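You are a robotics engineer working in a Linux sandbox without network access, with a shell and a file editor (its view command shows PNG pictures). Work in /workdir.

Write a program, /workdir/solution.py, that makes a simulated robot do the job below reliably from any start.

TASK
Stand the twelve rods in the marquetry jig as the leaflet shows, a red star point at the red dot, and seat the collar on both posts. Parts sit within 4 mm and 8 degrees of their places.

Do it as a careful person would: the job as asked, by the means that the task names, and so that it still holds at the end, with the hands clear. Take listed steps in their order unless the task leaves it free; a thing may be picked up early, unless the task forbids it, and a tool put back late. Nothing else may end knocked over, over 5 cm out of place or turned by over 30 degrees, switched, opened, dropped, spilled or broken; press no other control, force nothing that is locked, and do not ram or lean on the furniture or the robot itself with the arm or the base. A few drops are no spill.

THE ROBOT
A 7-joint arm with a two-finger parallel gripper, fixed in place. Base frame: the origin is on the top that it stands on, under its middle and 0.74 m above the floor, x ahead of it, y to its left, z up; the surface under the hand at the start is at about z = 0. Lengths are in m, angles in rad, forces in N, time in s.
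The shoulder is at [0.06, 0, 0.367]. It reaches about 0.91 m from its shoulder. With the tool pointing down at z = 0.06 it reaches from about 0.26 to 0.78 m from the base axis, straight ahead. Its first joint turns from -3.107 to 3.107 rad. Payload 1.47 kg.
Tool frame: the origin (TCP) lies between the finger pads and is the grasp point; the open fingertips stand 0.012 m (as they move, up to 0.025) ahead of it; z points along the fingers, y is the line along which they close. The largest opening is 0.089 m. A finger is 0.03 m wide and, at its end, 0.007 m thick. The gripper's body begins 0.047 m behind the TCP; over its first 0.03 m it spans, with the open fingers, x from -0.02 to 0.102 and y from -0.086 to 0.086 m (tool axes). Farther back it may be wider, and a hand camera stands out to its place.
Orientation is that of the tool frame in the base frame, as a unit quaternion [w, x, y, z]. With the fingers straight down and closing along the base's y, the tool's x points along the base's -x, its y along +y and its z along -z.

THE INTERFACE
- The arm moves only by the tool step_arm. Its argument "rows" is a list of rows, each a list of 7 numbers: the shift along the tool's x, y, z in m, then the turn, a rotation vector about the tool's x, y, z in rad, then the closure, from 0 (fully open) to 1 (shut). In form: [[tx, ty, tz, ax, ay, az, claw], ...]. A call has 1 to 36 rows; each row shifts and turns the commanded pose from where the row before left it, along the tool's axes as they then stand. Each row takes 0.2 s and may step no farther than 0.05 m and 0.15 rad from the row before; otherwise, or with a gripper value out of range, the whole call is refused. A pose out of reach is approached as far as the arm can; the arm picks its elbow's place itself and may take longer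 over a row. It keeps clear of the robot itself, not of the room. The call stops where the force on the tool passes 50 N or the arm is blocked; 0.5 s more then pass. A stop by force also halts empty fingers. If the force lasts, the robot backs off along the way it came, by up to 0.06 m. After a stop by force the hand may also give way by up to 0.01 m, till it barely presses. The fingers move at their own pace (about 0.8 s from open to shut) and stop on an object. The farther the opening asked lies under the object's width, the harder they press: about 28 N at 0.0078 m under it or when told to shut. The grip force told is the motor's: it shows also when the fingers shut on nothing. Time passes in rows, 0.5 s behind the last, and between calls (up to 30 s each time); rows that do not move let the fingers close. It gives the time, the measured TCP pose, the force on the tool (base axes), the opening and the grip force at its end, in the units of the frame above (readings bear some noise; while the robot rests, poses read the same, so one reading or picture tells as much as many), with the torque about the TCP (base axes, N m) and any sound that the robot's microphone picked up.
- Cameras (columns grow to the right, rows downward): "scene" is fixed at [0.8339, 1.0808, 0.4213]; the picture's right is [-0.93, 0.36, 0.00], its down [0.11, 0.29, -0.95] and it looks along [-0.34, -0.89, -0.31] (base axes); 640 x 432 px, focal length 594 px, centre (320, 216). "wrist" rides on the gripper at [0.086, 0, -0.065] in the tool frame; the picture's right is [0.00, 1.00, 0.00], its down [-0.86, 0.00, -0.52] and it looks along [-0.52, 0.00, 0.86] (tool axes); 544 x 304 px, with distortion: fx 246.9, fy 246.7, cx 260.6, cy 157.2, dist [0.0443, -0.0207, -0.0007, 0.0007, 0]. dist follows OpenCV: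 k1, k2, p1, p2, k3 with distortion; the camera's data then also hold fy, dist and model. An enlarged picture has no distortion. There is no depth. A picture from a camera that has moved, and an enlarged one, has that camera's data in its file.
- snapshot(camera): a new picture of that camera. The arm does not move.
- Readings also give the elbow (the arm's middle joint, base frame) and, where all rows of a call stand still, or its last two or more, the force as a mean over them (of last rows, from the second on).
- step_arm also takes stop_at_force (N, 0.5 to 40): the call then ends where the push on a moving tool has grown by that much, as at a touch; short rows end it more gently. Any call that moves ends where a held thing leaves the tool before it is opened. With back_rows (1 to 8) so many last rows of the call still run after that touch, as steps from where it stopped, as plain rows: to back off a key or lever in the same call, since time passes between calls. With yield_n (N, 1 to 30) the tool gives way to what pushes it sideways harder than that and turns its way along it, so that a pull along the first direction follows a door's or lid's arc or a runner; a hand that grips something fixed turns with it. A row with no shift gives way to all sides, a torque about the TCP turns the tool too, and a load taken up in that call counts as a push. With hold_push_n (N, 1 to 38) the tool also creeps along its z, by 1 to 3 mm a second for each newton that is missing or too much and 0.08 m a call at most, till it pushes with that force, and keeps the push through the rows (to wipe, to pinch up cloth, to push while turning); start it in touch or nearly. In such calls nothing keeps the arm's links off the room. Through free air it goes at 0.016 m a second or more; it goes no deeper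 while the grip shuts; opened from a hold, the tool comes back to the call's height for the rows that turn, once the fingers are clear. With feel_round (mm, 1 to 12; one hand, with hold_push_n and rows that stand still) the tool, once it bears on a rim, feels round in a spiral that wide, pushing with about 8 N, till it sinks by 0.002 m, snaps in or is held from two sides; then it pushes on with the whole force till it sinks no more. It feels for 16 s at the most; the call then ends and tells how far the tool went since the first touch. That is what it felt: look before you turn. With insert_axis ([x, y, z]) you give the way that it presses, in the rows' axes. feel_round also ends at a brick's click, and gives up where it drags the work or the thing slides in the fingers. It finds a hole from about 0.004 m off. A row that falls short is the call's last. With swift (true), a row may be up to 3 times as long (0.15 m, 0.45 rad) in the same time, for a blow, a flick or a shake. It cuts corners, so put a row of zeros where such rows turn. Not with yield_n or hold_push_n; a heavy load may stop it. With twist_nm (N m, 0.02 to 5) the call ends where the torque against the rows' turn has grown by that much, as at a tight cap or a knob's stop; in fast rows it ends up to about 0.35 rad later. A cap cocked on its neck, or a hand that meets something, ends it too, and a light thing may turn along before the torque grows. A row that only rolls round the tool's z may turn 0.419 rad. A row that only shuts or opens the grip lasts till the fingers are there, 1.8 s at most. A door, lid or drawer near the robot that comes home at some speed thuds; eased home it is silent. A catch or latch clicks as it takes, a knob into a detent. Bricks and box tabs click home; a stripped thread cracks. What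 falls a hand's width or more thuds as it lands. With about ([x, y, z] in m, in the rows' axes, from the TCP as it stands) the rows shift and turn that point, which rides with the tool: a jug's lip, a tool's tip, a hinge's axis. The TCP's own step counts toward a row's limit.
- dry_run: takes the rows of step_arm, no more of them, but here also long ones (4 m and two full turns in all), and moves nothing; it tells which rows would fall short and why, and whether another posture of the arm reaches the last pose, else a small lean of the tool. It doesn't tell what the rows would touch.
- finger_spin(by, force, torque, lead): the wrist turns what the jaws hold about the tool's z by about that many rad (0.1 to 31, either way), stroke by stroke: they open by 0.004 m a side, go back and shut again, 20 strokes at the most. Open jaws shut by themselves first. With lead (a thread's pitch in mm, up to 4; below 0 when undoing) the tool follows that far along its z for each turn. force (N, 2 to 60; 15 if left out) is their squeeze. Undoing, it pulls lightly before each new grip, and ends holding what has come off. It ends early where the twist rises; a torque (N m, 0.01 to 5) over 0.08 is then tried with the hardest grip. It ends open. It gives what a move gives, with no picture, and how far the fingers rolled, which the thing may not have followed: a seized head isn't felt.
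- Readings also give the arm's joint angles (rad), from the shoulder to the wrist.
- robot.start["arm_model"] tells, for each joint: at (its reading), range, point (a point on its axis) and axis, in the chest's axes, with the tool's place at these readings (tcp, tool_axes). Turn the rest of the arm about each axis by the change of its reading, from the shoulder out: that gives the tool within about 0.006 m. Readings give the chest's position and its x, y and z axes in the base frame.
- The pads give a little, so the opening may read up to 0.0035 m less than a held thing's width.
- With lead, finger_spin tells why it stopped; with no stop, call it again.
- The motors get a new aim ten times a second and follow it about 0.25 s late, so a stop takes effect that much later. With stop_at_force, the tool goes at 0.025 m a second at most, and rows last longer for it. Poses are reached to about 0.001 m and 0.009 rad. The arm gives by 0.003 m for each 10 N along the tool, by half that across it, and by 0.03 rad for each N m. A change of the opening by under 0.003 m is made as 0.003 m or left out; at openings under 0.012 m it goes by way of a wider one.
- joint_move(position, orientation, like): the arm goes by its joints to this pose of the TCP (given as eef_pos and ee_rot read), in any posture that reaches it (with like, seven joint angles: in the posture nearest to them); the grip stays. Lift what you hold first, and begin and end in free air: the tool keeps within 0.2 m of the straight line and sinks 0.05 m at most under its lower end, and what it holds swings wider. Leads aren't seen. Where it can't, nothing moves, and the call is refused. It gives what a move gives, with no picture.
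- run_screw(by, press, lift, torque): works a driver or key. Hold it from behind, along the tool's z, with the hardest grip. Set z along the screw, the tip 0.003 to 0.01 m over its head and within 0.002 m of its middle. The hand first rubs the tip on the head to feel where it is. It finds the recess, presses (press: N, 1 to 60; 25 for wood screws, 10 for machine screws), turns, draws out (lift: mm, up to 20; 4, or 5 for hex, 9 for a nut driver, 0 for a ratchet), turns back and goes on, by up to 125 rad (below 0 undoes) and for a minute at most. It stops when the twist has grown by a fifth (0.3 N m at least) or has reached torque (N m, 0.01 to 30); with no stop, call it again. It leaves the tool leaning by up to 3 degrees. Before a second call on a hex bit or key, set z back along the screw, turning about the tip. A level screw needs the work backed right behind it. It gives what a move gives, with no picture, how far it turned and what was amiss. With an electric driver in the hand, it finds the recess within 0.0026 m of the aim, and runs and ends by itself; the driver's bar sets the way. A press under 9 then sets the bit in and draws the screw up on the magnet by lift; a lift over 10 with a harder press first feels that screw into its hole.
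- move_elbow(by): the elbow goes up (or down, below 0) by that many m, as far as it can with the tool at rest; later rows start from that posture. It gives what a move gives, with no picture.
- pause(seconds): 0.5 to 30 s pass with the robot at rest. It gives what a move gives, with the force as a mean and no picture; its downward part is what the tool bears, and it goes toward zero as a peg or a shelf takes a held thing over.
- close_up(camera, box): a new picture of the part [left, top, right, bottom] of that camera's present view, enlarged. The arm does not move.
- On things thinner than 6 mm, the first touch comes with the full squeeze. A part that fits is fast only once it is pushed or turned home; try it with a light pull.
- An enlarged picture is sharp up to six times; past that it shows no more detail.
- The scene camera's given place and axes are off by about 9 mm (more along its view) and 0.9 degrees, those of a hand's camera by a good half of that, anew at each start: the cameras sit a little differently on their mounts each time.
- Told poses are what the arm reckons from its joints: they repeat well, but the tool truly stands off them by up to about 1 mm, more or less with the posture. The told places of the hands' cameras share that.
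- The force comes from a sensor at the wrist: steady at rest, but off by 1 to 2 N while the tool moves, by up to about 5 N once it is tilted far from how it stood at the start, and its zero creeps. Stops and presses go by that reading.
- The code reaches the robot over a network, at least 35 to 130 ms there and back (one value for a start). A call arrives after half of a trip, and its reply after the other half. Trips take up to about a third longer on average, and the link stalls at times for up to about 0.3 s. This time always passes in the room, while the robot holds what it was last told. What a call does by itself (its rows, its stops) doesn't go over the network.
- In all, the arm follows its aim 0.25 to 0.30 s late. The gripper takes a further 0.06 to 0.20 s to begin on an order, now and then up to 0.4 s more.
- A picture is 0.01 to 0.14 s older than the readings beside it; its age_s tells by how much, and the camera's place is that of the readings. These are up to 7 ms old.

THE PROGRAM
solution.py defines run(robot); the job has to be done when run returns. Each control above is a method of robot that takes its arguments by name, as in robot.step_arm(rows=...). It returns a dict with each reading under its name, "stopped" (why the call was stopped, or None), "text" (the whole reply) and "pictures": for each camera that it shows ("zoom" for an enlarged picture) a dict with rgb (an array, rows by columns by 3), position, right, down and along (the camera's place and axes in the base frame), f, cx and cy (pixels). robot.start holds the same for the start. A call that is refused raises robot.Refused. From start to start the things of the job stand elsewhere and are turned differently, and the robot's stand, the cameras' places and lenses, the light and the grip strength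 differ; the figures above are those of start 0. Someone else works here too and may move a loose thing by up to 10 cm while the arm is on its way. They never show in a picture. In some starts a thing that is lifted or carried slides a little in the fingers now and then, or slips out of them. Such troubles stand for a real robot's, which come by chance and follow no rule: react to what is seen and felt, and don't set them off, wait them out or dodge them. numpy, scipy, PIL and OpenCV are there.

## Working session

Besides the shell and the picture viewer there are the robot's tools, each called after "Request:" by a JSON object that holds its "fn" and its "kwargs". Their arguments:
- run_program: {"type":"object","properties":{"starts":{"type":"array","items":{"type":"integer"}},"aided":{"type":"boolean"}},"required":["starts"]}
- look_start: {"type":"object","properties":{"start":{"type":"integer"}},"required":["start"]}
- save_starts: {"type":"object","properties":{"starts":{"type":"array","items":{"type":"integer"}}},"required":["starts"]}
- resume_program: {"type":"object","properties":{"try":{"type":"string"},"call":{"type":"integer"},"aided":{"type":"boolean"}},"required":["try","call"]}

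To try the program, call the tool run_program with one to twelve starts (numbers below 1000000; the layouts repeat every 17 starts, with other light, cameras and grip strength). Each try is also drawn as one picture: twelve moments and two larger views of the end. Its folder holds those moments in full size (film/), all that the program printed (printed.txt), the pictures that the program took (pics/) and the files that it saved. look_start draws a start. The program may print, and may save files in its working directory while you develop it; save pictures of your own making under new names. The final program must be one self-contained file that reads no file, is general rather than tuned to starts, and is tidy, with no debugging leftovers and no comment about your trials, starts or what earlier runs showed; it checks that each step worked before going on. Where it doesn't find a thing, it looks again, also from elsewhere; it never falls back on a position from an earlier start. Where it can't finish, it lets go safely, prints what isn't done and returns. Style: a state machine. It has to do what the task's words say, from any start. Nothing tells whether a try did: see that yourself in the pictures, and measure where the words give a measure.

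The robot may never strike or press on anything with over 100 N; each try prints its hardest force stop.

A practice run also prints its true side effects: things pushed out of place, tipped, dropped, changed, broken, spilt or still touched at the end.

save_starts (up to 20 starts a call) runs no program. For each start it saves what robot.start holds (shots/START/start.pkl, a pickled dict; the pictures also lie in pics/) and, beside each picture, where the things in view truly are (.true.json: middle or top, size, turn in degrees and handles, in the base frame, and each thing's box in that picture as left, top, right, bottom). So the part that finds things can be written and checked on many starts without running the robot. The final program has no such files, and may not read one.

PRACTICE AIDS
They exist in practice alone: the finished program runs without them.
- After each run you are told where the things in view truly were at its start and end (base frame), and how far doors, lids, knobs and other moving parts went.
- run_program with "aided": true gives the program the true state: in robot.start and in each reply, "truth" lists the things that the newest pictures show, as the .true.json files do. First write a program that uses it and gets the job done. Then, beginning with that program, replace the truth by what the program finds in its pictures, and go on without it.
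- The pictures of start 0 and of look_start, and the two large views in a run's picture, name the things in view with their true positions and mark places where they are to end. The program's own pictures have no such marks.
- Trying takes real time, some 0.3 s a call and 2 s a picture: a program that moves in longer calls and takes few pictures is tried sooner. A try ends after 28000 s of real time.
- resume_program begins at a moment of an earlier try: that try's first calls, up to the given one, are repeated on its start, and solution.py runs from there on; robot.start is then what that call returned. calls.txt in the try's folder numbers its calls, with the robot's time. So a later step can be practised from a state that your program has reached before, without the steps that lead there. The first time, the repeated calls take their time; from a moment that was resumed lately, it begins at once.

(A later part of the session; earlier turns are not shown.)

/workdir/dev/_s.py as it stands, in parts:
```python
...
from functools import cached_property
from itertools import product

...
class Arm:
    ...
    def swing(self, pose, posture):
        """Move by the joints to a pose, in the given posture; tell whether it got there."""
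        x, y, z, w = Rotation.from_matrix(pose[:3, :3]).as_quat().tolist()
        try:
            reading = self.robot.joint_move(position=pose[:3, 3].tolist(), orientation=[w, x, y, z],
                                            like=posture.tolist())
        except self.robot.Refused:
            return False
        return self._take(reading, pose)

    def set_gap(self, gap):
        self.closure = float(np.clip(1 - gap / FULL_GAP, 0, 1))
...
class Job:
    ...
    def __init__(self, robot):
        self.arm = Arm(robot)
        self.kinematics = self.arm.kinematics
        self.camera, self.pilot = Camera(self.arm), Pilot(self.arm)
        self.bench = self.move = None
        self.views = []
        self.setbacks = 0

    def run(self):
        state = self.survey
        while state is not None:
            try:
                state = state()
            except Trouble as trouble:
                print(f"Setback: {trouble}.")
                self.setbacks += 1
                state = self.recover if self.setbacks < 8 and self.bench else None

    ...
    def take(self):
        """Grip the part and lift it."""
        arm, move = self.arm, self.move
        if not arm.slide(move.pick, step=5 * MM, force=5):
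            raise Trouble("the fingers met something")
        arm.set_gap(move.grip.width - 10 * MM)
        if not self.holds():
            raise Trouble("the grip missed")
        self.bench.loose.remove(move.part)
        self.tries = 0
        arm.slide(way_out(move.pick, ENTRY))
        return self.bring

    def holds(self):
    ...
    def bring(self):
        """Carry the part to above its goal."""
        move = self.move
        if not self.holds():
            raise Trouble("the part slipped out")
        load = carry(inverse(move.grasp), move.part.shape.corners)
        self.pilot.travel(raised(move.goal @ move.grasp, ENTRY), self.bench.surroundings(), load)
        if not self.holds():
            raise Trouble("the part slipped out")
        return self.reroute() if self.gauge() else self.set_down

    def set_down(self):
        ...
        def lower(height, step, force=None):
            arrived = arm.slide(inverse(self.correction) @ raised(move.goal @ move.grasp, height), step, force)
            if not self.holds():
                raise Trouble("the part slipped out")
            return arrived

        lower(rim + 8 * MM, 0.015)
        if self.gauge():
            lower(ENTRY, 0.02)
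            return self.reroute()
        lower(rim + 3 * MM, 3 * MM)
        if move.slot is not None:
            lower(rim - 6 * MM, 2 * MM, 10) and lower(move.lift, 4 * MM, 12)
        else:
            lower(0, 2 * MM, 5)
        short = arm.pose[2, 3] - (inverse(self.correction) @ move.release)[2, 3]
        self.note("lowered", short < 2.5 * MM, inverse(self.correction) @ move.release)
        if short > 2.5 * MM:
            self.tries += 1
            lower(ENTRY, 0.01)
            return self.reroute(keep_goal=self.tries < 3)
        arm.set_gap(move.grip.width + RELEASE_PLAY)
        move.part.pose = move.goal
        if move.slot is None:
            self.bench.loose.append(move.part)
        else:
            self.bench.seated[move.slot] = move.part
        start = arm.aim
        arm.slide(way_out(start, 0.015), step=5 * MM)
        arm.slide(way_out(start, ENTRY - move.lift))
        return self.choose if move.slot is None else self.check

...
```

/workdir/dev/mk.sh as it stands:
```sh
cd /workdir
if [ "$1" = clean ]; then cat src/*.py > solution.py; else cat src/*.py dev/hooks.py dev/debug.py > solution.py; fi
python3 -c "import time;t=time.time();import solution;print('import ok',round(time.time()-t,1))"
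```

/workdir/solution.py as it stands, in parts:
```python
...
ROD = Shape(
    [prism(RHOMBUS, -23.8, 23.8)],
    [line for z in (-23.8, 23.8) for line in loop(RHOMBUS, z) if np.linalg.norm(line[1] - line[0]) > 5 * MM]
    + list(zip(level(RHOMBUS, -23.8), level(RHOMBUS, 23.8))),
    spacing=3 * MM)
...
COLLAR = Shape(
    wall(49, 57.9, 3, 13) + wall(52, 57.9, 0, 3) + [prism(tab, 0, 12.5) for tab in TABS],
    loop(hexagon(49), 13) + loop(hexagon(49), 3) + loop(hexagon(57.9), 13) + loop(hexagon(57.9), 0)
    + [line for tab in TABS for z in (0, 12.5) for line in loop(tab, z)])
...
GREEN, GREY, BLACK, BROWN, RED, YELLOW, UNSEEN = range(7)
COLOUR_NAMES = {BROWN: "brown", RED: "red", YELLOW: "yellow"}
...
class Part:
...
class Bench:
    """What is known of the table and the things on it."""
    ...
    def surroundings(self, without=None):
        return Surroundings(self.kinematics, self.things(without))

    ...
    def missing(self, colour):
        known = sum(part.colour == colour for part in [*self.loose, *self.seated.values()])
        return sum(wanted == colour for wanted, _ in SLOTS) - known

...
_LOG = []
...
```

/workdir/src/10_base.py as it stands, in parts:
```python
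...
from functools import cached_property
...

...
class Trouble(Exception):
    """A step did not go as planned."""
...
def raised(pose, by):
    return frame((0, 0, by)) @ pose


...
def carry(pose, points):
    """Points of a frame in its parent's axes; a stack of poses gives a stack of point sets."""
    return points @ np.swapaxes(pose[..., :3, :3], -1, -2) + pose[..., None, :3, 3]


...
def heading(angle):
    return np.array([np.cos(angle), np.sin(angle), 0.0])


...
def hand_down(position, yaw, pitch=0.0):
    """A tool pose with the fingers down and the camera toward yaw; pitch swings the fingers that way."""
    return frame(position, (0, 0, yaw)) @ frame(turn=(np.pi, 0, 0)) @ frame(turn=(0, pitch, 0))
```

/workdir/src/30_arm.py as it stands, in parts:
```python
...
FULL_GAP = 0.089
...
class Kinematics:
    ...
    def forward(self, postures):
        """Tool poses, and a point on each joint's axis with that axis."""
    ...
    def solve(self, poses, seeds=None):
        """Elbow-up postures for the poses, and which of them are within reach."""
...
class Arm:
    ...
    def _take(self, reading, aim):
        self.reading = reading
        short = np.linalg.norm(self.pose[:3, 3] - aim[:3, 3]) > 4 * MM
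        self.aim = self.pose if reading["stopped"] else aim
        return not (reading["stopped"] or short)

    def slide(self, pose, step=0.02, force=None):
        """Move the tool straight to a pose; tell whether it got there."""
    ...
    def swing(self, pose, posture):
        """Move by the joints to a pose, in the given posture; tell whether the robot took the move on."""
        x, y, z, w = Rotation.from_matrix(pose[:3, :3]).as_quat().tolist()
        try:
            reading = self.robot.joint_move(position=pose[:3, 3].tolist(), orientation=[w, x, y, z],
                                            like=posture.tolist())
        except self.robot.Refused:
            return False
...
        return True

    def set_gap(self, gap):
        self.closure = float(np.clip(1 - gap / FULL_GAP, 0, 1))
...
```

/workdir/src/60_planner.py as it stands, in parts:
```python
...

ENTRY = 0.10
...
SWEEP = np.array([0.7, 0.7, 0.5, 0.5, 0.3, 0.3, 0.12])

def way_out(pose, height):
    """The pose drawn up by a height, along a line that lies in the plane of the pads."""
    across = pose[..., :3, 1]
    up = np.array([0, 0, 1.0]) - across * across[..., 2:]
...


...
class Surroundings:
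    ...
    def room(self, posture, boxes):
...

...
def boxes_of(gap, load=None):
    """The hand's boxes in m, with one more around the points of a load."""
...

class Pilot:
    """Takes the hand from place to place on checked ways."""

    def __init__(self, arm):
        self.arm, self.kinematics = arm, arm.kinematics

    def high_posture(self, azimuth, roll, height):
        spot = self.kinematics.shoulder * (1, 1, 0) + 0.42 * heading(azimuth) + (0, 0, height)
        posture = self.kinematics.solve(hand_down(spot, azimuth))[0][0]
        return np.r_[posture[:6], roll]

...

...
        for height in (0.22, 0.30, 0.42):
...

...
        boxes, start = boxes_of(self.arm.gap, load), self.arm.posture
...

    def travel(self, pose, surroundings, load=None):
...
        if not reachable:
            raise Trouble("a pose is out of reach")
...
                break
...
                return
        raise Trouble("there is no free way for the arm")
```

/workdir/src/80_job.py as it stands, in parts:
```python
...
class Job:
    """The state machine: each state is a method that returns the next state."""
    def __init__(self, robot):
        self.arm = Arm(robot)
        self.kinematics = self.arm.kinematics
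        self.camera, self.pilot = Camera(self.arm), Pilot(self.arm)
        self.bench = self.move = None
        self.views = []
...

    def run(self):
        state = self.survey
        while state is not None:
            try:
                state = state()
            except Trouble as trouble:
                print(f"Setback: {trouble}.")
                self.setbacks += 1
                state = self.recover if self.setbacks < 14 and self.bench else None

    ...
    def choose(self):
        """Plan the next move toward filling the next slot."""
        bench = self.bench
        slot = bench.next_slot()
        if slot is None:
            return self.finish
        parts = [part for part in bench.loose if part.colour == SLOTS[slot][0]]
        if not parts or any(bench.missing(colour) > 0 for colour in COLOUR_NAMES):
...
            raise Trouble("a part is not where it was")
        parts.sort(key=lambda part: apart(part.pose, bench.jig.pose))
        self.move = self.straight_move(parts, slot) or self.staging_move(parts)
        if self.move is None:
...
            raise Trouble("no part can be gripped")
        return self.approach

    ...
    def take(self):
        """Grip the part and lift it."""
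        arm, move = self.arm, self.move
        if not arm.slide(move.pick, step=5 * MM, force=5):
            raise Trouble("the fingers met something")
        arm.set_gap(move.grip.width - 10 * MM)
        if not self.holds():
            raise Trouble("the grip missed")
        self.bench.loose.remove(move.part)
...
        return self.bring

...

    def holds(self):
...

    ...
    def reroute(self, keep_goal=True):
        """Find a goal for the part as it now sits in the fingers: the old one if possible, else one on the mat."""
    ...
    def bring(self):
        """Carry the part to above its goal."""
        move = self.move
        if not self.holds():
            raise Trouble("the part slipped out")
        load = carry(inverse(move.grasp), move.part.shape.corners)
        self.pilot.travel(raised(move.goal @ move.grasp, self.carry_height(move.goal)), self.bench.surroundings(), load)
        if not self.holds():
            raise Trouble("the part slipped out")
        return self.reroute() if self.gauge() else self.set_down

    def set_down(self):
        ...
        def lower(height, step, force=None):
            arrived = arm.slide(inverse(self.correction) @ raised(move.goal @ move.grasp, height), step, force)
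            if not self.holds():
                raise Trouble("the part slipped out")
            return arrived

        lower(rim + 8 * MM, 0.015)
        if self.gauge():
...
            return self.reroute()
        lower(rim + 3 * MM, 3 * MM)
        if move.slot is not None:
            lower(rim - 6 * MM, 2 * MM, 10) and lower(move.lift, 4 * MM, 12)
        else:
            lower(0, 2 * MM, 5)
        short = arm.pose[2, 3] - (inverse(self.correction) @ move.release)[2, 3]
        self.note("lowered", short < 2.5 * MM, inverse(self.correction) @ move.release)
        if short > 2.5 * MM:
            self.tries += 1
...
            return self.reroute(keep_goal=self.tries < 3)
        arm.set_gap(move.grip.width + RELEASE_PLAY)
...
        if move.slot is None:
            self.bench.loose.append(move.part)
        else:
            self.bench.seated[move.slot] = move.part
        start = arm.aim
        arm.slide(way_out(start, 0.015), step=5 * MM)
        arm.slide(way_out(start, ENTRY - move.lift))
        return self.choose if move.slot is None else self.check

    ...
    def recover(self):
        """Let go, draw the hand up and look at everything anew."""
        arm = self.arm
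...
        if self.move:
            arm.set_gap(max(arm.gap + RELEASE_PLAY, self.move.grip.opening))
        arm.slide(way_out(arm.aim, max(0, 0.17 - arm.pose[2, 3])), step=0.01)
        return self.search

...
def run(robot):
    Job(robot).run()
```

```bash
cd /workdir && python3 - <<'E'
import re
p='src/60_planner.py';s=open(p).read()
i=s.index('class Pilot:')
s=s[:i]+'''class Pilot:
    """Takes the hand from place to place on checked ways."""

    def __init__(self, arm):
        self.arm, self.kinematics = arm, arm.kinematics

    def high_posture(self, azimuth, roll, height):
        spot = self.kinematics.shoulder * (1, 1, 0) + 0.42 * heading(azimuth) + (0, 0, height)
        posture = self.kinematics.solve(hand_down(spot, azimuth))[0][0]
        return np.r_[posture[:6], roll]

    def hops(self, start, goal, longest):
        """Postures from start to goal, so spaced that the tool goes no farther than that between two of them."""
        places = self.kinematics.forward(np.linspace(start, goal, 20))[0][:, :3, 3]
        return np.linspace(start, goal, 2 + int(np.linalg.norm(np.diff(places, axis=0), axis=1).sum() / longest))

    def routes(self, start, goal, longest):
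        """Ways as lists of postures: the low ones first."""
        line = self.hops(start, goal, longest)
        poses = self.kinematics.forward(line)[0]
        poses[:, 2, 3] = np.linspace(poses[0, 2, 3], poses[-1, 2, 3], len(line))
        for rise in (0, 0.04, 0.1):
            postures, reached = self.kinematics.solve(raised(poses, rise), line)
            if reached[1:-1].all():
                yield [start, *postures[1:-1], goal] if rise == 0 else [start, *postures[reached], goal]
        for height in (0.22, 0.30, 0.42):
            first, middle, last = (self.high_posture(q[0], q[6], height) for q in (start, (start + goal) / 2, goal))
            for turns in ([middle], [first], [last], [first, last]):
                yield [start] + [q for a, b in zip([start] + turns, turns + [goal]) for q in self.hops(a, b, longest)[1:]]

    def free_routes(self, goal, surroundings, load):
        boxes, start = boxes_of(self.arm.gap, load), self.arm.posture
        wanted = 0.7 * min(0.02, surroundings.room(start, boxes), surroundings.room(goal, boxes))
        for route in self.routes(start, goal, 0.3 if load is None else 0.16):
            way = np.vstack([np.linspace(a, b, 2 + int(np.max(np.abs(b - a) * SWEEP) / 0.02))[1:]
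                             for a, b in zip(route, route[1:])])
            if all(surroundings.room(posture, boxes) >= wanted for posture in way[:-1]):
                yield route[1:]

    def travel(self, pose, surroundings, load=None):
        (goal,), (reachable,) = self.kinematics.solve(pose)
        if not reachable:
            raise Trouble("a pose is out of reach")
        for refusals in range(5):
            route = next(islice(self.free_routes(goal, surroundings, load), refusals, None), None)
            if route is None:
                break
            if all(map(self.arm.swing, [*self.kinematics.forward(np.array(route))[0][:-1], pose], route)):
                return
        raise Trouble("there is no free way for the arm")


'''
s=s.replace('ENTRY = 0.10\n','ENTRY = 0.10\nCARRY = 0.085\n')
open(p,'w').write(s)
p='src/10_base.py';s=open(p).read()
s=s.replace('from itertools import product','from itertools import islice, product');open(p,'w').write(s)
p='src/30_arm.py';s=open(p).read()
s=s.replace('''in the given posture; tell whether it got there."""''','''in the given posture; tell whether the robot took the move on."""''')
s=s.replace('''        return self._take(reading, pose)

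    def set_gap''','''        if not self._take(reading, pose):
            raise Trouble(reading["stopped"] or "the arm fell short")
        return True

    def set_gap''')
open(p,'w').write(s)
p='src/80_job.py';s=open(p).read()
s=s.replace('''        self.tries = 0
        arm.slide(way_out(move.pick, ENTRY))
        return self.bring
''','''        self.tries, self.laden = 0, True
        arm.slide(way_out(move.pick, self.carry_height(move.part.pose)))
        return self.bring

    def carry_height(self, pose):
        """How far above that pose the part is carried."""
        shape = self.move.part.shape
        return max(0.03, CARRY + (0.025 if shape is COLLAR else 0) - carry(pose, shape.corners)[:, 2].min())
''')
s=s.replace('raised(move.goal @ move.grasp, ENTRY), self.bench','raised(move.goal @ move.grasp, self.carry_height(move.goal)), self.bench')
s=s.replace('lower(ENTRY, 0.02)','lower(self.carry_height(move.goal), 0.02)').replace('lower(ENTRY, 0.01)','lower(self.carry_height(move.goal), 0.01)')
s=s.replace('''        move.part.pose = move.goal
''','''        move.part.pose, self.laden = move.goal, False
''')
s=s.replace('''        self.setbacks = 0
''','''        self.setbacks, self.laden = 0, False
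''')
s=s.replace('self.setbacks < 8','self.setbacks < 14')
s=s.replace('''        arm = self.arm
        if self.move:
            arm.set_gap''','''        arm = self.arm
        if self.laden and self.holds():
            return self.reroute(keep_goal=False)
        self.laden = False
        if self.move:
            arm.set_gap''')
s=s.replace('''        if self.move is None:
            raise Trouble("no part can be gripped")''','''        if self.move is None:
            self.setbacks += 6
            raise Trouble("no part can be gripped")''')
s=s.replace('''        if not parts or any(bench.missing(colour) > 0 for colour in COLOUR_NAMES):
''','''        if not parts or any(bench.missing(colour) > 0 for colour in COLOUR_NAMES):
            self.setbacks += 2
''')
open(p,'w').write(s)
E
cat > dev/mkres.py <<'E'
"""python3 dev/mkres.py RUN LOGINDEX STATE : append a resume stub to solution.py (debug build)"""
import pickle,sys,base64,zlib
L=pickle.load(open(f'/workdir/runs/{sys.argv[1]}/log.pkl','rb'));i=int(sys.argv[2])
w=L[0]['wrist'];import numpy as np
st=dict(L[0]['start']);st.pop('truth',None);st['pictures']={'wrist':{**w,'rgb':np.zeros_like(w['rgb'])}}
blob=base64.b64encode(zlib.compress(pickle.dumps((st,L[i]['world'])))).decode()
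print('resume at call',L[i]['n'],L[i]['tag'])
open('/workdir/solution.py','a').write(f'''
import base64 as _b64, zlib as _zl
_ST, _W = _pickle.loads(_zl.decompress(_b64.b64decode("{blob}")))
def _run(robot):
    global JOB
    now = robot.last; robot.start = _ST
    _LOG[0] = dict(tag='start', start={{k: v for k, v in _ST.items() if k != 'pictures'}}, wrist=_ST['pictures']['wrist'])
    JOB = j = Job(robot); w = _W
    j.arm.reading = robot.pause(seconds=0.5); j.arm.aim = j.arm.pose; j.arm.closure = 1 - j.arm.gap / FULL_GAP
    j.camera.mount, j.camera.mat = w['mount'], w['mat']
    j.bench = b = Bench(j.kinematics, w['sides'], w['jig'], w['leaflet'])
    mk = lambda c, p: Part(COLLAR if c == BLACK else ROD, c, p)
    b.loose = [mk(*x) for x in w['loose']]; b.seated = {{k: mk(*x) for k, x in w['seated'].items()}}
    j.survey = getattr(j, "{sys.argv[3]}")
    j.run()
''')
E
sh dev/mk.sh
```

```text
import ok 1.0
```

Request:
{"fn": "run_program", "kwargs": {"starts": [1,2,3,4], "aided": true}}

```text
start 1: the program ran to its end; ended at 247 s after 161 calls; force stops 0; side effects: none; picture: runs/015_start1/film.png
truly, at the start (base frame, m): red marquetry rod middle [0.509, 0.233, 0.025], turned -54.0 degrees; yellow marquetry rod middle [0.255, -0.047, 0.025], turned -118.0 degrees; red marquetry rod middle [0.704, 0.215, 0.025], turned 61.0 degrees; yellow marquetry rod middle [0.666, 0.438, 0.025], turned 149.0 degrees; red marquetry rod middle [0.334, -0.094, 0.025], turned -4.0 degrees; yellow marquetry rod middle [0.346, -0.172, 0.025], turned -145.0 degrees; brown marquetry rod middle [0.621, 0.243, 0.025], turned 79.0 degrees; brown marquetry rod middle [0.655, 0.085, 0.025], turned -10.0 degrees; brown marquetry rod middle [0.607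, 0.388, 0.025], turned -82.0 degrees; brown marquetry rod middle [0.23, 0.086, 0.025], turned -162.0 degrees; brown marquetry rod middle [0.157, -0.084, 0.025], turned -125.0 degrees; brown marquetry rod middle [0.449, -0.211, 0.025], turned -81.0 degrees; clamping collar middle [0.397, -0.362, 0.007], turned -51.0 degrees; leaflet middle [0.708, -0.111, 0.133], turned -136.0 degrees
truly, at the end (base frame, m): red marquetry rod middle [0.509, 0.233, 0.025], turned -54.0 degrees; yellow marquetry rod middle [0.255, -0.047, 0.025], turned -118.0 degrees; red marquetry rod middle [0.704, 0.215, 0.025], turned 61.0 degrees; yellow marquetry rod middle [0.666, 0.438, 0.025], turned 149.0 degrees; red marquetry rod middle [0.334, -0.094, 0.025], turned -4.0 degrees; yellow marquetry rod middle [0.346, -0.172, 0.025], turned -145.0 degrees; brown marquetry rod middle [0.445, 0.02, 0.037], turned -164.0 degrees; brown marquetry rod middle [0.476, 0.049, 0.037], turned 75.0 degrees; brown marquetry rod middle [0.465, 0.089, 0.037], turned -45.0 degrees; brown marquetry rod middle [0.425, 0.1, 0.037], turned 15.0 degrees; brown marquetry rod middle [0.157, -0.084, 0.025], turned -125.0 degrees; brown marquetry rod middle [0.405, 0.031, 0.037], turned 135.0 degrees; clamping collar middle [0.397, -0.362, 0.007], turned -51.0 degrees; leaflet middle [0.708, -0.111, 0.133], turned -136.0 degrees
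h-own [0.1 1.2 0. ] yaw 0.5 tilt 0
   [76|26] sight sup 0.82 truth-own [-0.3  1.4  0. ] yaw 1.1 tilt 0
   [82|27] gauge sup 0.70 shift [-0.9  0.6  0.1] turn [-0. -0. -0.] gap 0.0236 truth-own [ 3.  -0.1  0. ] yaw -0.1 tilt 0
   [84|28] gauge sup 0.70 shift [ 1.1 -0.2  0.4] turn [ 0.1  1.3 -0.9] gap 0.0236 truth-own [1.9 1.  0.2] yaw -0.9 tilt 0
   [87] lowered True off [ 0.3 -0.1  0. ] F [0.0, -0.1, -0.1]
   [91|29] check truth-own [0.3 0.9 0. ] yaw 0.7 tilt 0 off slot [-0.   0.2] -0.7
[91] t=145 slot 3 brown at [0.607 0.387 0.025] tilt 0 -> [0.464 0.089 0.037] w 24/40 lean 0/0 effort 0.3
   [95|30] sight sup 0.88 truth-own [-1.7  0.2  0. ] yaw 0.1 tilt 0
   [97|31] sight sup 0.87 truth-own [-1.6  0.   0. ] yaw 0.1 tilt 0
   [104|32] gauge sup 0.71 shift [-1.1 -0.3  0.6] turn [-0.1 -0.1 -0.2] gap 0.0236 truth-own [ 0.1 -1.3  0.6] yaw -0.1 tilt 0
   [106|33] gauge sup 0.66 shift [ 0.1 -0.   0.3] turn [-0.1  0.1  0.1] gap 0.0236 truth-own [ 0.2 -2.   0.6] yaw -0.1 tilt 0
   [109] lowered True off [0.5 0.2 0. ] F [-0.2, -0.1, -0.1]
   [113|34] check truth-own [0.2 0.7 0. ] yaw -0.5 tilt 0 off slot [-0.5 -1.1] 0.5
[113] t=176 slot None brown at [0.23  0.086 0.025] tilt 0 -> [0.355 0.24  0.025] w 24/40 lean 15/15 effort 0.1
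   [116|35] sight sup 0.88 truth-own [1.3 0.9 0. ] yaw 2.1 tilt 0
   [118|36] sight sup 0.91 truth-own [2.  1.4 0. ] yaw 0.0 tilt 0
   [124|37] gauge sup 0.87 shift [-0.   0.2 -0.5] turn [ 0.1  0.9 -0. ] gap 0.0236 truth-own [-0.   1.9 -0.4] yaw -0.1 tilt 0
   [126|38] gauge sup 0.78 shift [ 0.8 -0.2  0.1] turn [ 0.1  0.  -0.3] gap 0.0236 truth-own [-0.8  1.3 -0.8] yaw -0.1 tilt 1
   [128] lowered True off [ 0.3 -0.3  0.9] F [-1.1, -0.8, 3.7]
[131] t=202 slot 4 brown at [0.355 0.24  0.025] tilt 0 -> [0.424 0.1   0.037] w 24/40 lean 0/0 effort 0.1
   [134|39] sight sup 0.81 truth-own [-1.7  0.9  0. ] yaw 0.0 tilt 0
   [136|40] sight sup 0.86 truth-own [-2.   0.6  0. ] yaw -0.0 tilt 0
   [141|41] gauge sup 0.92 shift [-0.3 -0.3  0.6] turn [ 0.2  0.5 -0.1] gap 0.0236 truth-own [ 2.6 -0.1  1.1] yaw -0.2 tilt 0
   [143|42] gauge sup 0.87 shift [-0.5 -0.2  0.2] turn [0.  0.3 0.3] gap 0.0236 truth-own [ 2.4 -0.9  1.3] yaw 0.1 tilt 0
   [146] lowered True off [-0.1  0.  -0.1] F [-0.2, -0.2, -0.2]
   [150|43] check truth-own [0.5 0.8 0. ] yaw -0.4 tilt 0 off slot [-0.2 -1.2] 0.4
Setback: no part can be gripped.
[161] search: jig [0.4346 0.0597] 45.00 mount [  4.3   4.5 -10.5] missing [0, 0, 0, 0]
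Setback: no part can be gripped.
real 165 s, cpu 23 s

start 2: the program ran to its end; ended at 619 s after 431 calls; force stops 0; side effects: none; picture: runs/015_start2/film.png
truly, at the start (base frame, m): red marquetry rod middle [0.594, -0.286, 0.025], turned 75.0 degrees; yellow marquetry rod middle [0.177, -0.172, 0.025], turned -162.0 degrees; red marquetry rod middle [0.679, -0.33, 0.025], turned -70.0 degrees; yellow marquetry rod middle [0.881, -0.172, 0.025], turned 136.0 degrees; red marquetry rod middle [0.254, -0.296, 0.025], turned -74.0 degrees; yellow marquetry rod middle [0.093, -0.225, 0.025], turned 151.0 degrees; brown marquetry rod middle [0.672, -0.249, 0.025], turned -24.0 degrees; brown marquetry rod middle [0.474, -0.394, 0.025], turned 12.0 degrees; brown marquetry rod middle [0.756, -0.345, 0.025], turned -11.0 degrees; brown marquetry rod middle [0.314, -0.108, 0.025], turned -43.0 degrees; brown marquetry rod middle [0.222, -0.103, 0.025], turned -144.0 degrees; brown marquetry rod middle [0.184, -0.322, 0.025], turned -172.0 degrees; clamping collar middle [0.152, -0.457, 0.007], turned 153.0 degrees; leaflet middle [0.519, -0.542, 0.133], turned 180.0 degrees
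truly, at the end (base frame, m): red marquetry rod middle [0.45, -0.24, 0.037], turned 89.0 degrees; yellow marquetry rod middle [0.47, -0.253, 0.037], turned -150.0 degrees; red marquetry rod middle [0.472, -0.278, 0.037], turned 150.0 degrees; yellow marquetry rod middle [0.449, -0.289, 0.037], turned -92.0 degrees; red marquetry rod middle [0.429, -0.276, 0.037], turned 30.0 degrees; yellow marquetry rod middle [0.429, -0.253, 0.037], turned 150.0 degrees; brown marquetry rod middle [0.408, -0.265, 0.037], turned -90.0 degrees; brown marquetry rod middle [0.471, -0.302, 0.037], turned 30.0 degrees; brown marquetry rod middle [0.429, -0.229, 0.037], turned -150.0 degrees; brown marquetry rod middle [0.428, -0.302, 0.037], turned 150.0 degrees; brown marquetry rod middle [0.471, -0.229, 0.037], turned -30.0 degrees; brown marquetry rod middle [0.492, -0.265, 0.037], turned -90.0 degrees; clamping collar middle [0.45, -0.266, 0.045], turned 0.0 degrees; leaflet middle [0.519, -0.542, 0.133], turned 180.0 degrees
wn [-1.6  0.   0.7] yaw -0.0 tilt 0
   [362] lowered True off [-0.2 -0.3  0.8] F [0.3, 0.0, -1.1]
[365] t=534 slot 11 yellow at [ 0.611 -0.105  0.025] tilt 0 -> [ 0.451 -0.289  0.037] w 24/40 lean 0/0 effort 3.9
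   [368|97] sight sup 0.87 truth-own [-1.   0.6  0. ] yaw -0.3 tilt 0
   [370|98] sight sup 0.86 truth-own [-1.2  0.7  0. ] yaw -0.2 tilt 0
   [376|99] gauge sup 0.69 shift [ 2.3 -0.4  0.1] turn [0.  2.8 0.8] gap 0.0235 truth-own [ 0.2 -1.3 -5.6] yaw 0.3 tilt 1
   [378|100] gauge sup 0.84 shift [ 0.2 -0.1  0.6] turn [ 0.3 -1.5 -0. ] gap 0.0235 truth-own [-0.5 -2.7 -4.2] yaw 0.8 tilt 3
   [380] step_arm stopped: stopped in row 5: the force on the tool changed by as much as was asked; the commanded pose now lies on the ro F [0.9, -0.3, 0.4]
   [380] lowered False off [ 1.3  0.2 39.7] F [0.9, -0.3, 0.4]
   [383|101] gauge sup 0.77 shift [-0.1 -0.6  0.3] turn [ 0.2 -3.4  0.1] gap 0.024 truth-own [-0.4 -1.6 -3.4] yaw 0.7 tilt 3
   [385|102] gauge sup 0.72 shift [-0.1 -0.2  0.5] turn [ 0.3  0.1 -0.2] gap 0.024 truth-own [-0.3 -2.  -2.9] yaw 0.4 tilt 2
   [387|103] gauge sup 0.72 shift [-0.3 -0.   0.6] turn [ 0.2  0.3 -0.4] gap 0.024 truth-own [-0.5 -1.3 -2.6] yaw 0.0 tilt 2
   [389] step_arm stopped: stopped in row 5: the force on the tool changed by as much as was asked; the commanded pose now lies on the ro F [0.7, 0.0, 0.2]
   [389] lowered False off [ 1.4 -0.8 37.2] F [0.7, 0.0, 0.2]
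   [392|104] gauge sup 0.88 shift [-0.7  0.2  1. ] turn [ 0.2  0.4 -0.7] gap 0.024 truth-own [-0.4 -1.2 -1.3] yaw -1.2 tilt 2
   [394|105] gauge sup 0.83 shift [-0.5  0.1  0.8] turn [ 0.1  0.3 -0.7] gap 0.024 truth-own [ 0.6 -0.1 -0.9] yaw -1.9 tilt 1
   [397] lowered True off [ 0.2 -0.4 -0.5] F [0.2, -0.1, -1.2]
   [401|106] check truth-own [-1.  -0.2 -0. ] yaw -0.9 tilt 0 off slot [-0.7  0.4] -1.5
[401] t=577 slot 12 collar at [ 0.157 -0.457  0.   ] tilt 0 -> [ 0.451 -0.265  0.038] w 24/38 lean 0/0 effort 0.5
   [405|107] sight sup 0.95 truth-own [-0.4 -1.5  0.5] yaw -0.5 tilt 0
   [407|108] sight sup 0.95 truth-own [-0.4 -1.7  0.5] yaw -0.6 tilt 0
   [418|109] gauge sup 0.99 shift [ 0.3 -0.5 -0.8] turn [ 0.   0.3 -0.1] gap 0.024 truth-own [-1.1  0.5 -0.3] yaw -0.6 tilt 0
   [420|110] gauge sup 0.99 shift [-0.2 -0.2 -0.5] turn [-0.   0.1  0. ] gap 0.024 truth-own [-1.1  1.4 -0.8] yaw -0.5 tilt 0
   [423] lowered True off [ 0.4 -0.3  0.5] F [0.4, 0.4, -1.1]
   [427|111] check truth-own [-0.8 -0.6  0.5] yaw -0.5 tilt 0 off slot [ 0.3 -0.4] 0.1
Done.
real 386 s, cpu 42 s

start 3: the program ran to its end; ended at 96 s after 73 calls; force stops 0; side effects: none; picture: runs/015_start3/film.png
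truly, at the start (base frame, m): red marquetry rod middle [0.367, 0.386, 0.025], turned -1.0 degrees; yellow marquetry rod middle [0.259, 0.234, 0.025], turned 129.0 degrees; red marquetry rod middle [0.581, 0.145, 0.025], turned 64.0 degrees; yellow marquetry rod middle [0.608, 0.414, 0.025], turned 90.0 degrees; red marquetry rod middle [0.364, -0.015, 0.025], turned 57.0 degrees; yellow marquetry rod middle [0.178, -0.107, 0.025], turned -145.0 degrees; brown marquetry rod middle [0.563, 0.345, 0.025], turned -65.0 degrees; brown marquetry rod middle [0.552, 0.239, 0.025], turned 33.0 degrees; brown marquetry rod middle [0.673, 0.334, 0.025], turned -21.0 degrees; brown marquetry rod middle [0.337, 0.046, 0.025], turned -165.0 degrees; brown marquetry rod middle [0.226, -0.006, 0.025], turned -79.0 degrees; brown marquetry rod middle [0.306, -0.061, 0.025], turned -121.0 degrees; clamping collar middle [0.344, -0.181, 0.007], turned -136.0 degrees
truly, at the end (base frame, m): red marquetry rod middle [0.367, 0.386, 0.025], turned -1.0 degrees; yellow marquetry rod middle [0.259, 0.234, 0.025], turned 129.0 degrees; red marquetry rod middle [0.581, 0.145, 0.025], turned 64.0 degrees; yellow marquetry rod middle [0.608, 0.414, 0.025], turned 90.0 degrees; red marquetry rod middle [0.364, -0.015, 0.025], turned 57.0 degrees; yellow marquetry rod middle [0.178, -0.107, 0.025], turned -145.0 degrees; brown marquetry rod middle [0.563, 0.345, 0.025], turned -65.0 degrees; brown marquetry rod middle [0.552, 0.239, 0.025], turned 33.0 degrees; brown marquetry rod middle [0.673, 0.334, 0.025], turned -21.0 degrees; brown marquetry rod middle [0.337, 0.046, 0.025], turned -165.0 degrees; brown marquetry rod middle [0.226, -0.006, 0.025], turned -79.0 degrees; brown marquetry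 rod middle [0.306, -0.061, 0.025], turned -121.0 degrees; clamping collar middle [0.344, -0.181, 0.007], turned -136.0 degrees
[9] survey: jig [0.44  0.126] 45.00 mount [0. 0. 0.] missing [6, 3, 3, 1]
[19] calibrate: jig [0.4349 0.1305] 44.84 mount [ 4.  -0.8 -2.2] missing [6, 3, 3, 1]
[29] search: jig [0.4349 0.1305] 44.84 mount [ 4.  -0.8 -2.2] missing [0, 0, 1, 0]
Setback: a part is not where it was.
[40] search: jig [0.4349 0.1305] 44.84 mount [ 4.  -0.8 -2.2] missing [0, 0, 1, 0]
Setback: a part is not where it was.
[51] search: jig [0.4349 0.1305] 44.84 mount [ 4.  -0.8 -2.2] missing [0, 0, 1, 0]
Setback: a part is not where it was.
[62] search: jig [0.4349 0.1305] 44.84 mount [ 4.  -0.8 -2.2] missing [0, 0, 1, 0]
Setback: a part is not where it was.
[73] search: jig [0.4349 0.1305] 44.84 mount [ 4.  -0.8 -2.2] missing [0, 0, 1, 0]
Setback: a part is not where it was.
real 67 s, cpu 17 s

start 4: the program did not end by itself; ended at 22229 s after 18216 calls; force stops 1, the hardest at 77 N; side effects: none; picture: runs/015_start4/film.png
truly, at the start (base frame, m): red marquetry rod middle [0.326, 0.327, 0.025], turned 124.0 degrees; yellow marquetry rod middle [0.241, -0.054, 0.025], turned 137.0 degrees; red marquetry rod middle [0.648, 0.281, 0.025], turned -129.0 degrees; yellow marquetry rod middle [0.567, 0.516, 0.025], turned 36.0 degrees; red marquetry rod middle [0.479, 0.033, 0.025], turned -124.0 degrees; yellow marquetry rod middle [0.24, -0.184, 0.025], turned -160.0 degrees; brown marquetry rod middle [0.501, 0.424, 0.025], turned -40.0 degrees; brown marquetry rod middle [0.626, 0.182, 0.025], turned 15.0 degrees; brown marquetry rod middle [0.673, 0.393, 0.025], turned 87.0 degrees; brown marquetry rod middle [0.272, 0.107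, 0.025], turned -140.0 degrees; brown marquetry rod middle [0.175, -0.081, 0.025], turned -80.0 degrees; brown marquetry rod middle [0.315, -0.1, 0.025], turned -155.0 degrees; clamping collar middle [0.367, -0.197, 0.007], turned -136.0 degrees; leaflet middle [0.709, -0.046, 0.133], turned -132.0 degrees
truly, at the end (base frame, m): red marquetry rod middle [0.428, 0.109, 0.037], turned -105.0 degrees; yellow marquetry rod middle [0.316, -0.499, 0.012], turned 104.0 degrees; red marquetry rod middle [0.459, 0.137, 0.037], turned -164.0 degrees; yellow marquetry rod middle [0.411, 0.126, 0.037], turned -165.0 degrees; red marquetry rod middle [0.417, 0.149, 0.037], turned -45.0 degrees; yellow marquetry rod middle [0.442, 0.152, 0.037], turned -104.0 degrees; brown marquetry rod middle [0.405, 0.101, 0.037], turned -45.0 degrees; brown marquetry rod middle [0.476, 0.119, 0.037], turned -105.0 degrees; brown marquetry rod middle [0.394, 0.142, 0.037], turned 75.0 degrees; brown marquetry rod middle [0.465, 0.161, 0.037], turned 135.0 degrees; brown marquetry rod middle [0.424, 0.172, 0.037], turned 15.0 degrees; brown marquetry rod middle [0.446, 0.09, 0.037], turned 16.0 degrees; clamping collar middle [0.367, -0.197, 0.007], turned -136.0 degrees
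p 0.05 truth-own [-0.7 -0.4  0.7] yaw -0.0 tilt 90
   [18151|4336] gauge sup 0.97 shift [-0.1 -0.1  0.3] turn [ 0.  -0.2  0. ] gap 0.05 truth-own [-1.6 -1.   0.6] yaw -0.2 tilt 90
   [18153] lowered True off [-0.2  0.4  0. ] F [-2.9, 1.0, 3.4]
[18156] t=22155 slot None yellow at [ 0.316 -0.488  0.012] tilt 90 -> [ 0.316 -0.488  0.012] w 50/64 lean 0/0 effort -0.3
   [18159|4337] sight sup 0.98 truth-own [-1.6  0.5  0.2] yaw -0.7 tilt 90
   [18161|4338] sight sup 0.96 truth-own [-1.4  0.1  0.2] yaw -0.8 tilt 90
   [18166|4339] gauge sup 1.00 shift [-0.9 -0.1  0.4] turn [ 0.2  0.3 -0.7] gap 0.05 truth-own [-1.4 -1.   0.9] yaw -0.5 tilt 90
   [18168|4340] gauge sup 1.00 shift [-0.5 -0.   0.8] turn [-0.1  0.1  0.3] gap 0.05 truth-own [-1.9 -1.1  0.5] yaw -0.6 tilt 90
   [18170] lowered True off [ 0.1 -0.6 -0.2] F [-2.6, 1.2, 3.3]
[18173] t=22175 slot None yellow at [ 0.316 -0.488  0.012] tilt 90 -> [ 0.316 -0.488  0.012] w 50/64 lean 0/0 effort -0.3
   [18176|4341] sight sup 0.95 truth-own [-1.7 -0.   0.2] yaw 0.0 tilt 90
   [18178|4342] sight sup 0.97 truth-own [-1.7 -0.   0.2] yaw 0.0 tilt 90
   [18183|4343] gauge sup 1.00 shift [-0.9 -0.1  0.5] turn [ 0.1  0.5 -0.4] gap 0.05 truth-own [-0.9 -1.   0.3] yaw -0.4 tilt 90
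   [18185|4344] gauge sup 1.00 shift [-0.   0.   0.1] turn [ 0.  -0.3  0.2] gap 0.05 truth-own [-2.1 -0.6  0.4] yaw 0.2 tilt 90
   [18187] lowered True off [ 0.1  0.3 -0.2] F [-2.8, 1.1, 3.3]
[18190] t=22196 slot None yellow at [ 0.316 -0.488  0.012] tilt 90 -> [ 0.316 -0.488  0.012] w 50/64 lean 0/0 effort -0.3
   [18193|4345] sight sup 1.00 truth-own [-1.9  0.9  0.2] yaw 0.1 tilt 90
   [18195|4346] sight sup 0.96 truth-own [-1.6  0.3  0.2] yaw -0.2 tilt 90
   [18200|4347] gauge sup 0.98 shift [-0.2 -0.1  0.5] turn [ 0.2  0.6 -0.8] gap 0.05 truth-own [-1.4 -0.8  0.5] yaw -0.9 tilt 90
   [18202|4348] gauge sup 0.95 shift [-0.4  0.  -0.3] turn [ 0.  -0.3  0.1] gap 0.05 truth-own [-1.  -0.3  1. ] yaw -0.9 tilt 90
   [18204] lowered True off [-0.1 -0.4 -0.4] F [-2.7, 1.4, 3.5]
[18207] t=22217 slot None yellow at [ 0.316 -0.488  0.012] tilt 90 -> [ 0.316 -0.488  0.012] w 50/64 lean 0/0 effort -0.3
   [18210|4349] sight sup 0.99 truth-own [-1.6  0.6  0.2] yaw -0.5 tilt 90
   [18212|4350] sight sup 0.98 truth-own [-1.5  0.2  0.2] yaw -0.7 tilt 90
   [18216] joint_move stopped: the held thing left the tool; the commanded pose is now the measured one F [-2.6, 1.4, 3.6]
Setback: the held thing left the tool; the commanded pose is now the measured one.
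```

```bash
cd /workdir && df -h . | tail -1 && du -sh runs/015* && grep -v "sight sup\|gauge sup\|lowered True" runs/015_start4/printed.txt | head -60 | cut -c1-200
```

```text
/dev/vda        252G  4.4G   77G   6% /
38M	runs/015_start1
85M	runs/015_start2
30M	runs/015_start3
2.6G	runs/015_start4
[10] survey: jig [0.44  0.132] 45.00 mount [0. 0. 0.] missing [6, 3, 3, 1]
[21] calibrate: jig [0.4365 0.1318] 45.29 mount [-2.  -0.2 -4.3] missing [6, 3, 3, 1]
[31] search: jig [0.4365 0.1318] 45.29 mount [-2.  -0.2 -4.3] missing [0, 0, 0, 0]
[31] t=41 slot 0 brown at [0.628 0.183 0.025] tilt 0 -> [0.477 0.121 0.037] w 24/40 lean 0/0 effort 0.0
   [52|19] check truth-own [-1.1 -0.7 -0. ] yaw -1.6 tilt 0 off slot [-0.3 -0.3] 1.3
[52] t=79 slot 1 brown at [ 0.318 -0.101  0.025] tilt 0 -> [0.448 0.091 0.037] w 24/40 lean 0/0 effort 0.2
   [72|24] check truth-own [-2.1 -1.4 -0. ] yaw 0.1 tilt 0 off slot [-0.2  0.4] 0.6
[72] t=112 slot 2 brown at [0.502 0.425 0.025] tilt 0 -> [0.407 0.102 0.037] w 24/40 lean 0/0 effort 0.4
   [94|29] check truth-own [-1.2 -0.6 -0. ] yaw -0.1 tilt 0 off slot [-0.1 -0.5] 0.8
[94] t=142 slot None brown at [0.275 0.107 0.025] tilt 0 -> [0.216 0.352 0.025] w 24/40 lean 15/15 effort 0.1
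   [109] step_arm stopped: stopped in row 2: the force on the tool changed by as much as was asked; the commanded pose now lies on the ro F [0.0, -0.5, 1.0]
[112] t=168 slot 3 brown at [0.216 0.352 0.025] tilt 0 -> [0.466 0.162 0.037] w 24/40 lean 0/0 effort 0.3
   [133|38] check truth-own [-1.7 -0.8 -0. ] yaw -0.1 tilt 0 off slot [-0.1  0.3] -0.2
[133] t=198 slot None brown at [ 0.177 -0.082  0.025] tilt 0 -> [ 0.256 -0.368  0.025] w 46/62 lean 30/30 effort 1.4
[153] t=226 slot 4 brown at [ 0.256 -0.368  0.025] tilt 0 -> [0.425 0.172 0.037] w 24/40 lean 0/0 effort 0.1
   [171] step_arm stopped: stopped in row 11: the force on the tool changed by as much as was asked; the commanded pose now lies on the r F [1.0, -1.0, 0.3]
   [171] lowered False off [-0.2 -1.   5.8] F [1.0, -1.0, 0.3]
   [179] step_arm stopped: stopped in row 11: the force on the tool changed by as much as was asked; the commanded pose now lies on the r F [0.3, -0.7, 1.0]
   [179] lowered False off [ 1.2 -0.4  5.8] F [0.3, -0.7, 1.0]
   [187] lowered False off [ 1.8 -0.3  2.8] F [-1.5, -2.5, 8.0]
[200] t=291 slot 4 brown at [0.496 0.352 0.025] tilt 0 -> [0.425 0.172 0.037] w 24/40 lean 0/0 effort 0.1
   [220|58] check truth-own [-1.5 -0.7 -0. ] yaw -0.4 tilt 0 off slot [0.3 0.2] 0.1
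[220] t=318 slot None brown at [0.674 0.395 0.025] tilt 0 -> [0.496 0.352 0.025] w 24/40 lean 15/15 effort 0.1
[239] t=346 slot 5 brown at [0.496 0.352 0.025] tilt 0 -> [0.396 0.142 0.037] w 24/40 lean 0/0 effort 1.9
   [259|67] check truth-own [-1.6 -0.1 -0. ] yaw -0.0 tilt 0 off slot [-0.5 -0.2] -0.3
[259] t=373 slot 6 red at [0.482 0.033 0.025] tilt 0 -> [0.419 0.149 0.037] w 24/40 lean 0/0 effort 3.9
   [278|72] check truth-own [-1.2 -0.7 -0. ] yaw -1.0 tilt 0 off slot [-0.1  1.3] 1.8
[278] t=401 slot 7 red at [0.327 0.328 0.025] tilt 0 -> [0.43  0.108 0.037] w 24/40 lean 0/0 effort 3.9
   [298|77] check truth-own [-2.  -1.1 -0. ] yaw -0.0 tilt 0 off slot [1.7 2.1] 0.7
[298] t=429 slot 8 red at [0.65  0.284 0.025] tilt 0 -> [0.46  0.138 0.037] w 24/40 lean 0/0 effort 3.9
   [318|82] check truth-own [-0.8 -0.8 -0. ] yaw -0.4 tilt 0 off slot [0.4 0.4] -0.9
[318] t=456 slot 9 yellow at [ 0.243 -0.185  0.025] tilt 0 -> [0.443 0.155 0.037] w 24/40 lean 0/0 effort 3.9
   [335] step_arm stopped: stopped in row 5: the force on the tool changed by as much as was asked; the commanded pose now lies on the ro F [0.0, -0.2, -0.1]
   [335] lowered False off [ 0.3 -0.2 34.9] F [0.0, -0.2, -0.1]
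   [342] step_arm stopped: stopped in row 5: the force on the tool changed by as much as was asked; the commanded pose now lies on the ro F [-0.1, -0.1, -0.4]
   [342] lowered False off [ 0.6  0.7 33.3] F [-0.1, -0.1, -0.4]
   [354|91] check truth-own [-0.5 -3.2 -0. ] yaw 1.7 tilt 0 off slot [-0.2  0. ] -1.0
[354] t=500 slot None yellow at [ 0.243 -0.055  0.025] tilt 0 -> [ 0.256 -0.368  0.025] w 24/40 lean 15/15 effort 0.1
[374] t=530 slot 10 yellow at [ 0.256 -0.368  0.025] tilt 0 -> [0.413 0.125 0.037] w 24/40 lean 0/0 effort 3.9
   [382] step_arm stopped: stopped in row 5: the held thing left the tool; the commanded pose is now the measured one F [-0.3, -0.1, 0.1]
Setback: the part slipped out.
[396] search: jig [0.4365 0.1318] 45.29 mount [-2.  -0.2 -4.3] missing [0, 0, 0, 0]
[396] t=560 slot None yellow at [0.568 0.519 0.025] tilt 0 -> [0.456 0.392 0.025] w 24/40 lean 15/15 effort 0.1
[415] t=589 slot 10 yellow at [0.456 0.392 0.025] tilt 0 -> [0.413 0.125 0.037] w 24/40 lean 0/0 effort 3.9
   [435|111] check truth-own [-1.8 -0.6 -0. ] yaw -0.6 tilt 0 off slot [0.7 1. ] 0.3
[435] t=619 slot None yellow at [ 0.275 -0.337  0.012] tilt 90 -> [ 0.276 -0.368  0.012] w 50/64 lean 0/0 effort -0.3
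[453] t=646 slot None yellow at [ 0.276 -0.368  0.012] tilt 90 -> [ 0.276 -0.368  0.012] w 50/64 lean 0/0 effort -0.3
[470] t=667 slot None yellow at [ 0.276 -0.368  0.012] tilt 90 -> [ 0.276 -0.368  0.012] w 50/64 lean 0/0 effort -0.3
[487] t=687 slot None yellow at [ 0.276 -0.368  0.012] tilt 90 -> [ 0.276 -0.368  0.012] w 50/64 lean 0/0 effort -0.3
[504] t=708 slot None yellow at [ 0.276 -0.368  0.012] tilt 90 -> [ 0.276 -0.368  0.012] w 50/64 lean 0/0 effort -0.3
[521] t=729 slot None yellow at [ 0.276 -0.368  0.012] tilt 90 -> [ 0.276 -0.368  0.012] w 50/64 lean 0/0 effort -0.3
[538] t=750 slot None yellow at [ 0.276 -0.368  0.012] tilt 90 -> [ 0.276 -0.368  0.012] w 50/64 lean 0/0 effort -0.3
[555] t=771 slot None yellow at [ 0.276 -0.368  0.012] tilt 90 -> [ 0.276 -0.368  0.012] w 50/64 lean 0/0 effort -0.3
[572] t=792 slot None yellow at [ 0.276 -0.368  0.012] tilt 90 -> [ 0.276 -0.368  0.012] w 50/64 lean 0/0 effort -0.3
[589] t=814 slot None yellow at [ 0.276 -0.368  0.012] tilt 90 -> [ 0.276 -0.368  0.012] w 50/64 lean 0/0 effort -0.3
[606] t=835 slot None yellow at [ 0.276 -0.368  0.012] tilt 90 -> [ 0.276 -0.368  0.012] w 50/64 lean 0/0 effort -0.3
[623] t=856 slot None yellow at [ 0.276 -0.368  0.012] tilt 90 -> [ 0.276 -0.368  0.012] w 50/64 lean 0/0 effort -0.3
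[640] t=877 slot None yellow at [ 0.276 -0.368  0.012] tilt 90 -> [ 0.276 -0.368  0.012] w 50/64 lean 0/0 effort -0.3
[657] t=898 slot None yellow at [ 0.276 -0.368  0.012] tilt 90 -> [ 0.276 -0.368  0.012] w 50/64 lean 0/0 effort -0.3
[674] t=918 slot None yellow at [ 0.276 -0.368  0.012] tilt 90 -> [ 0.276 -0.368  0.012] w 50/64 lean 0/0 effort -0.3
```

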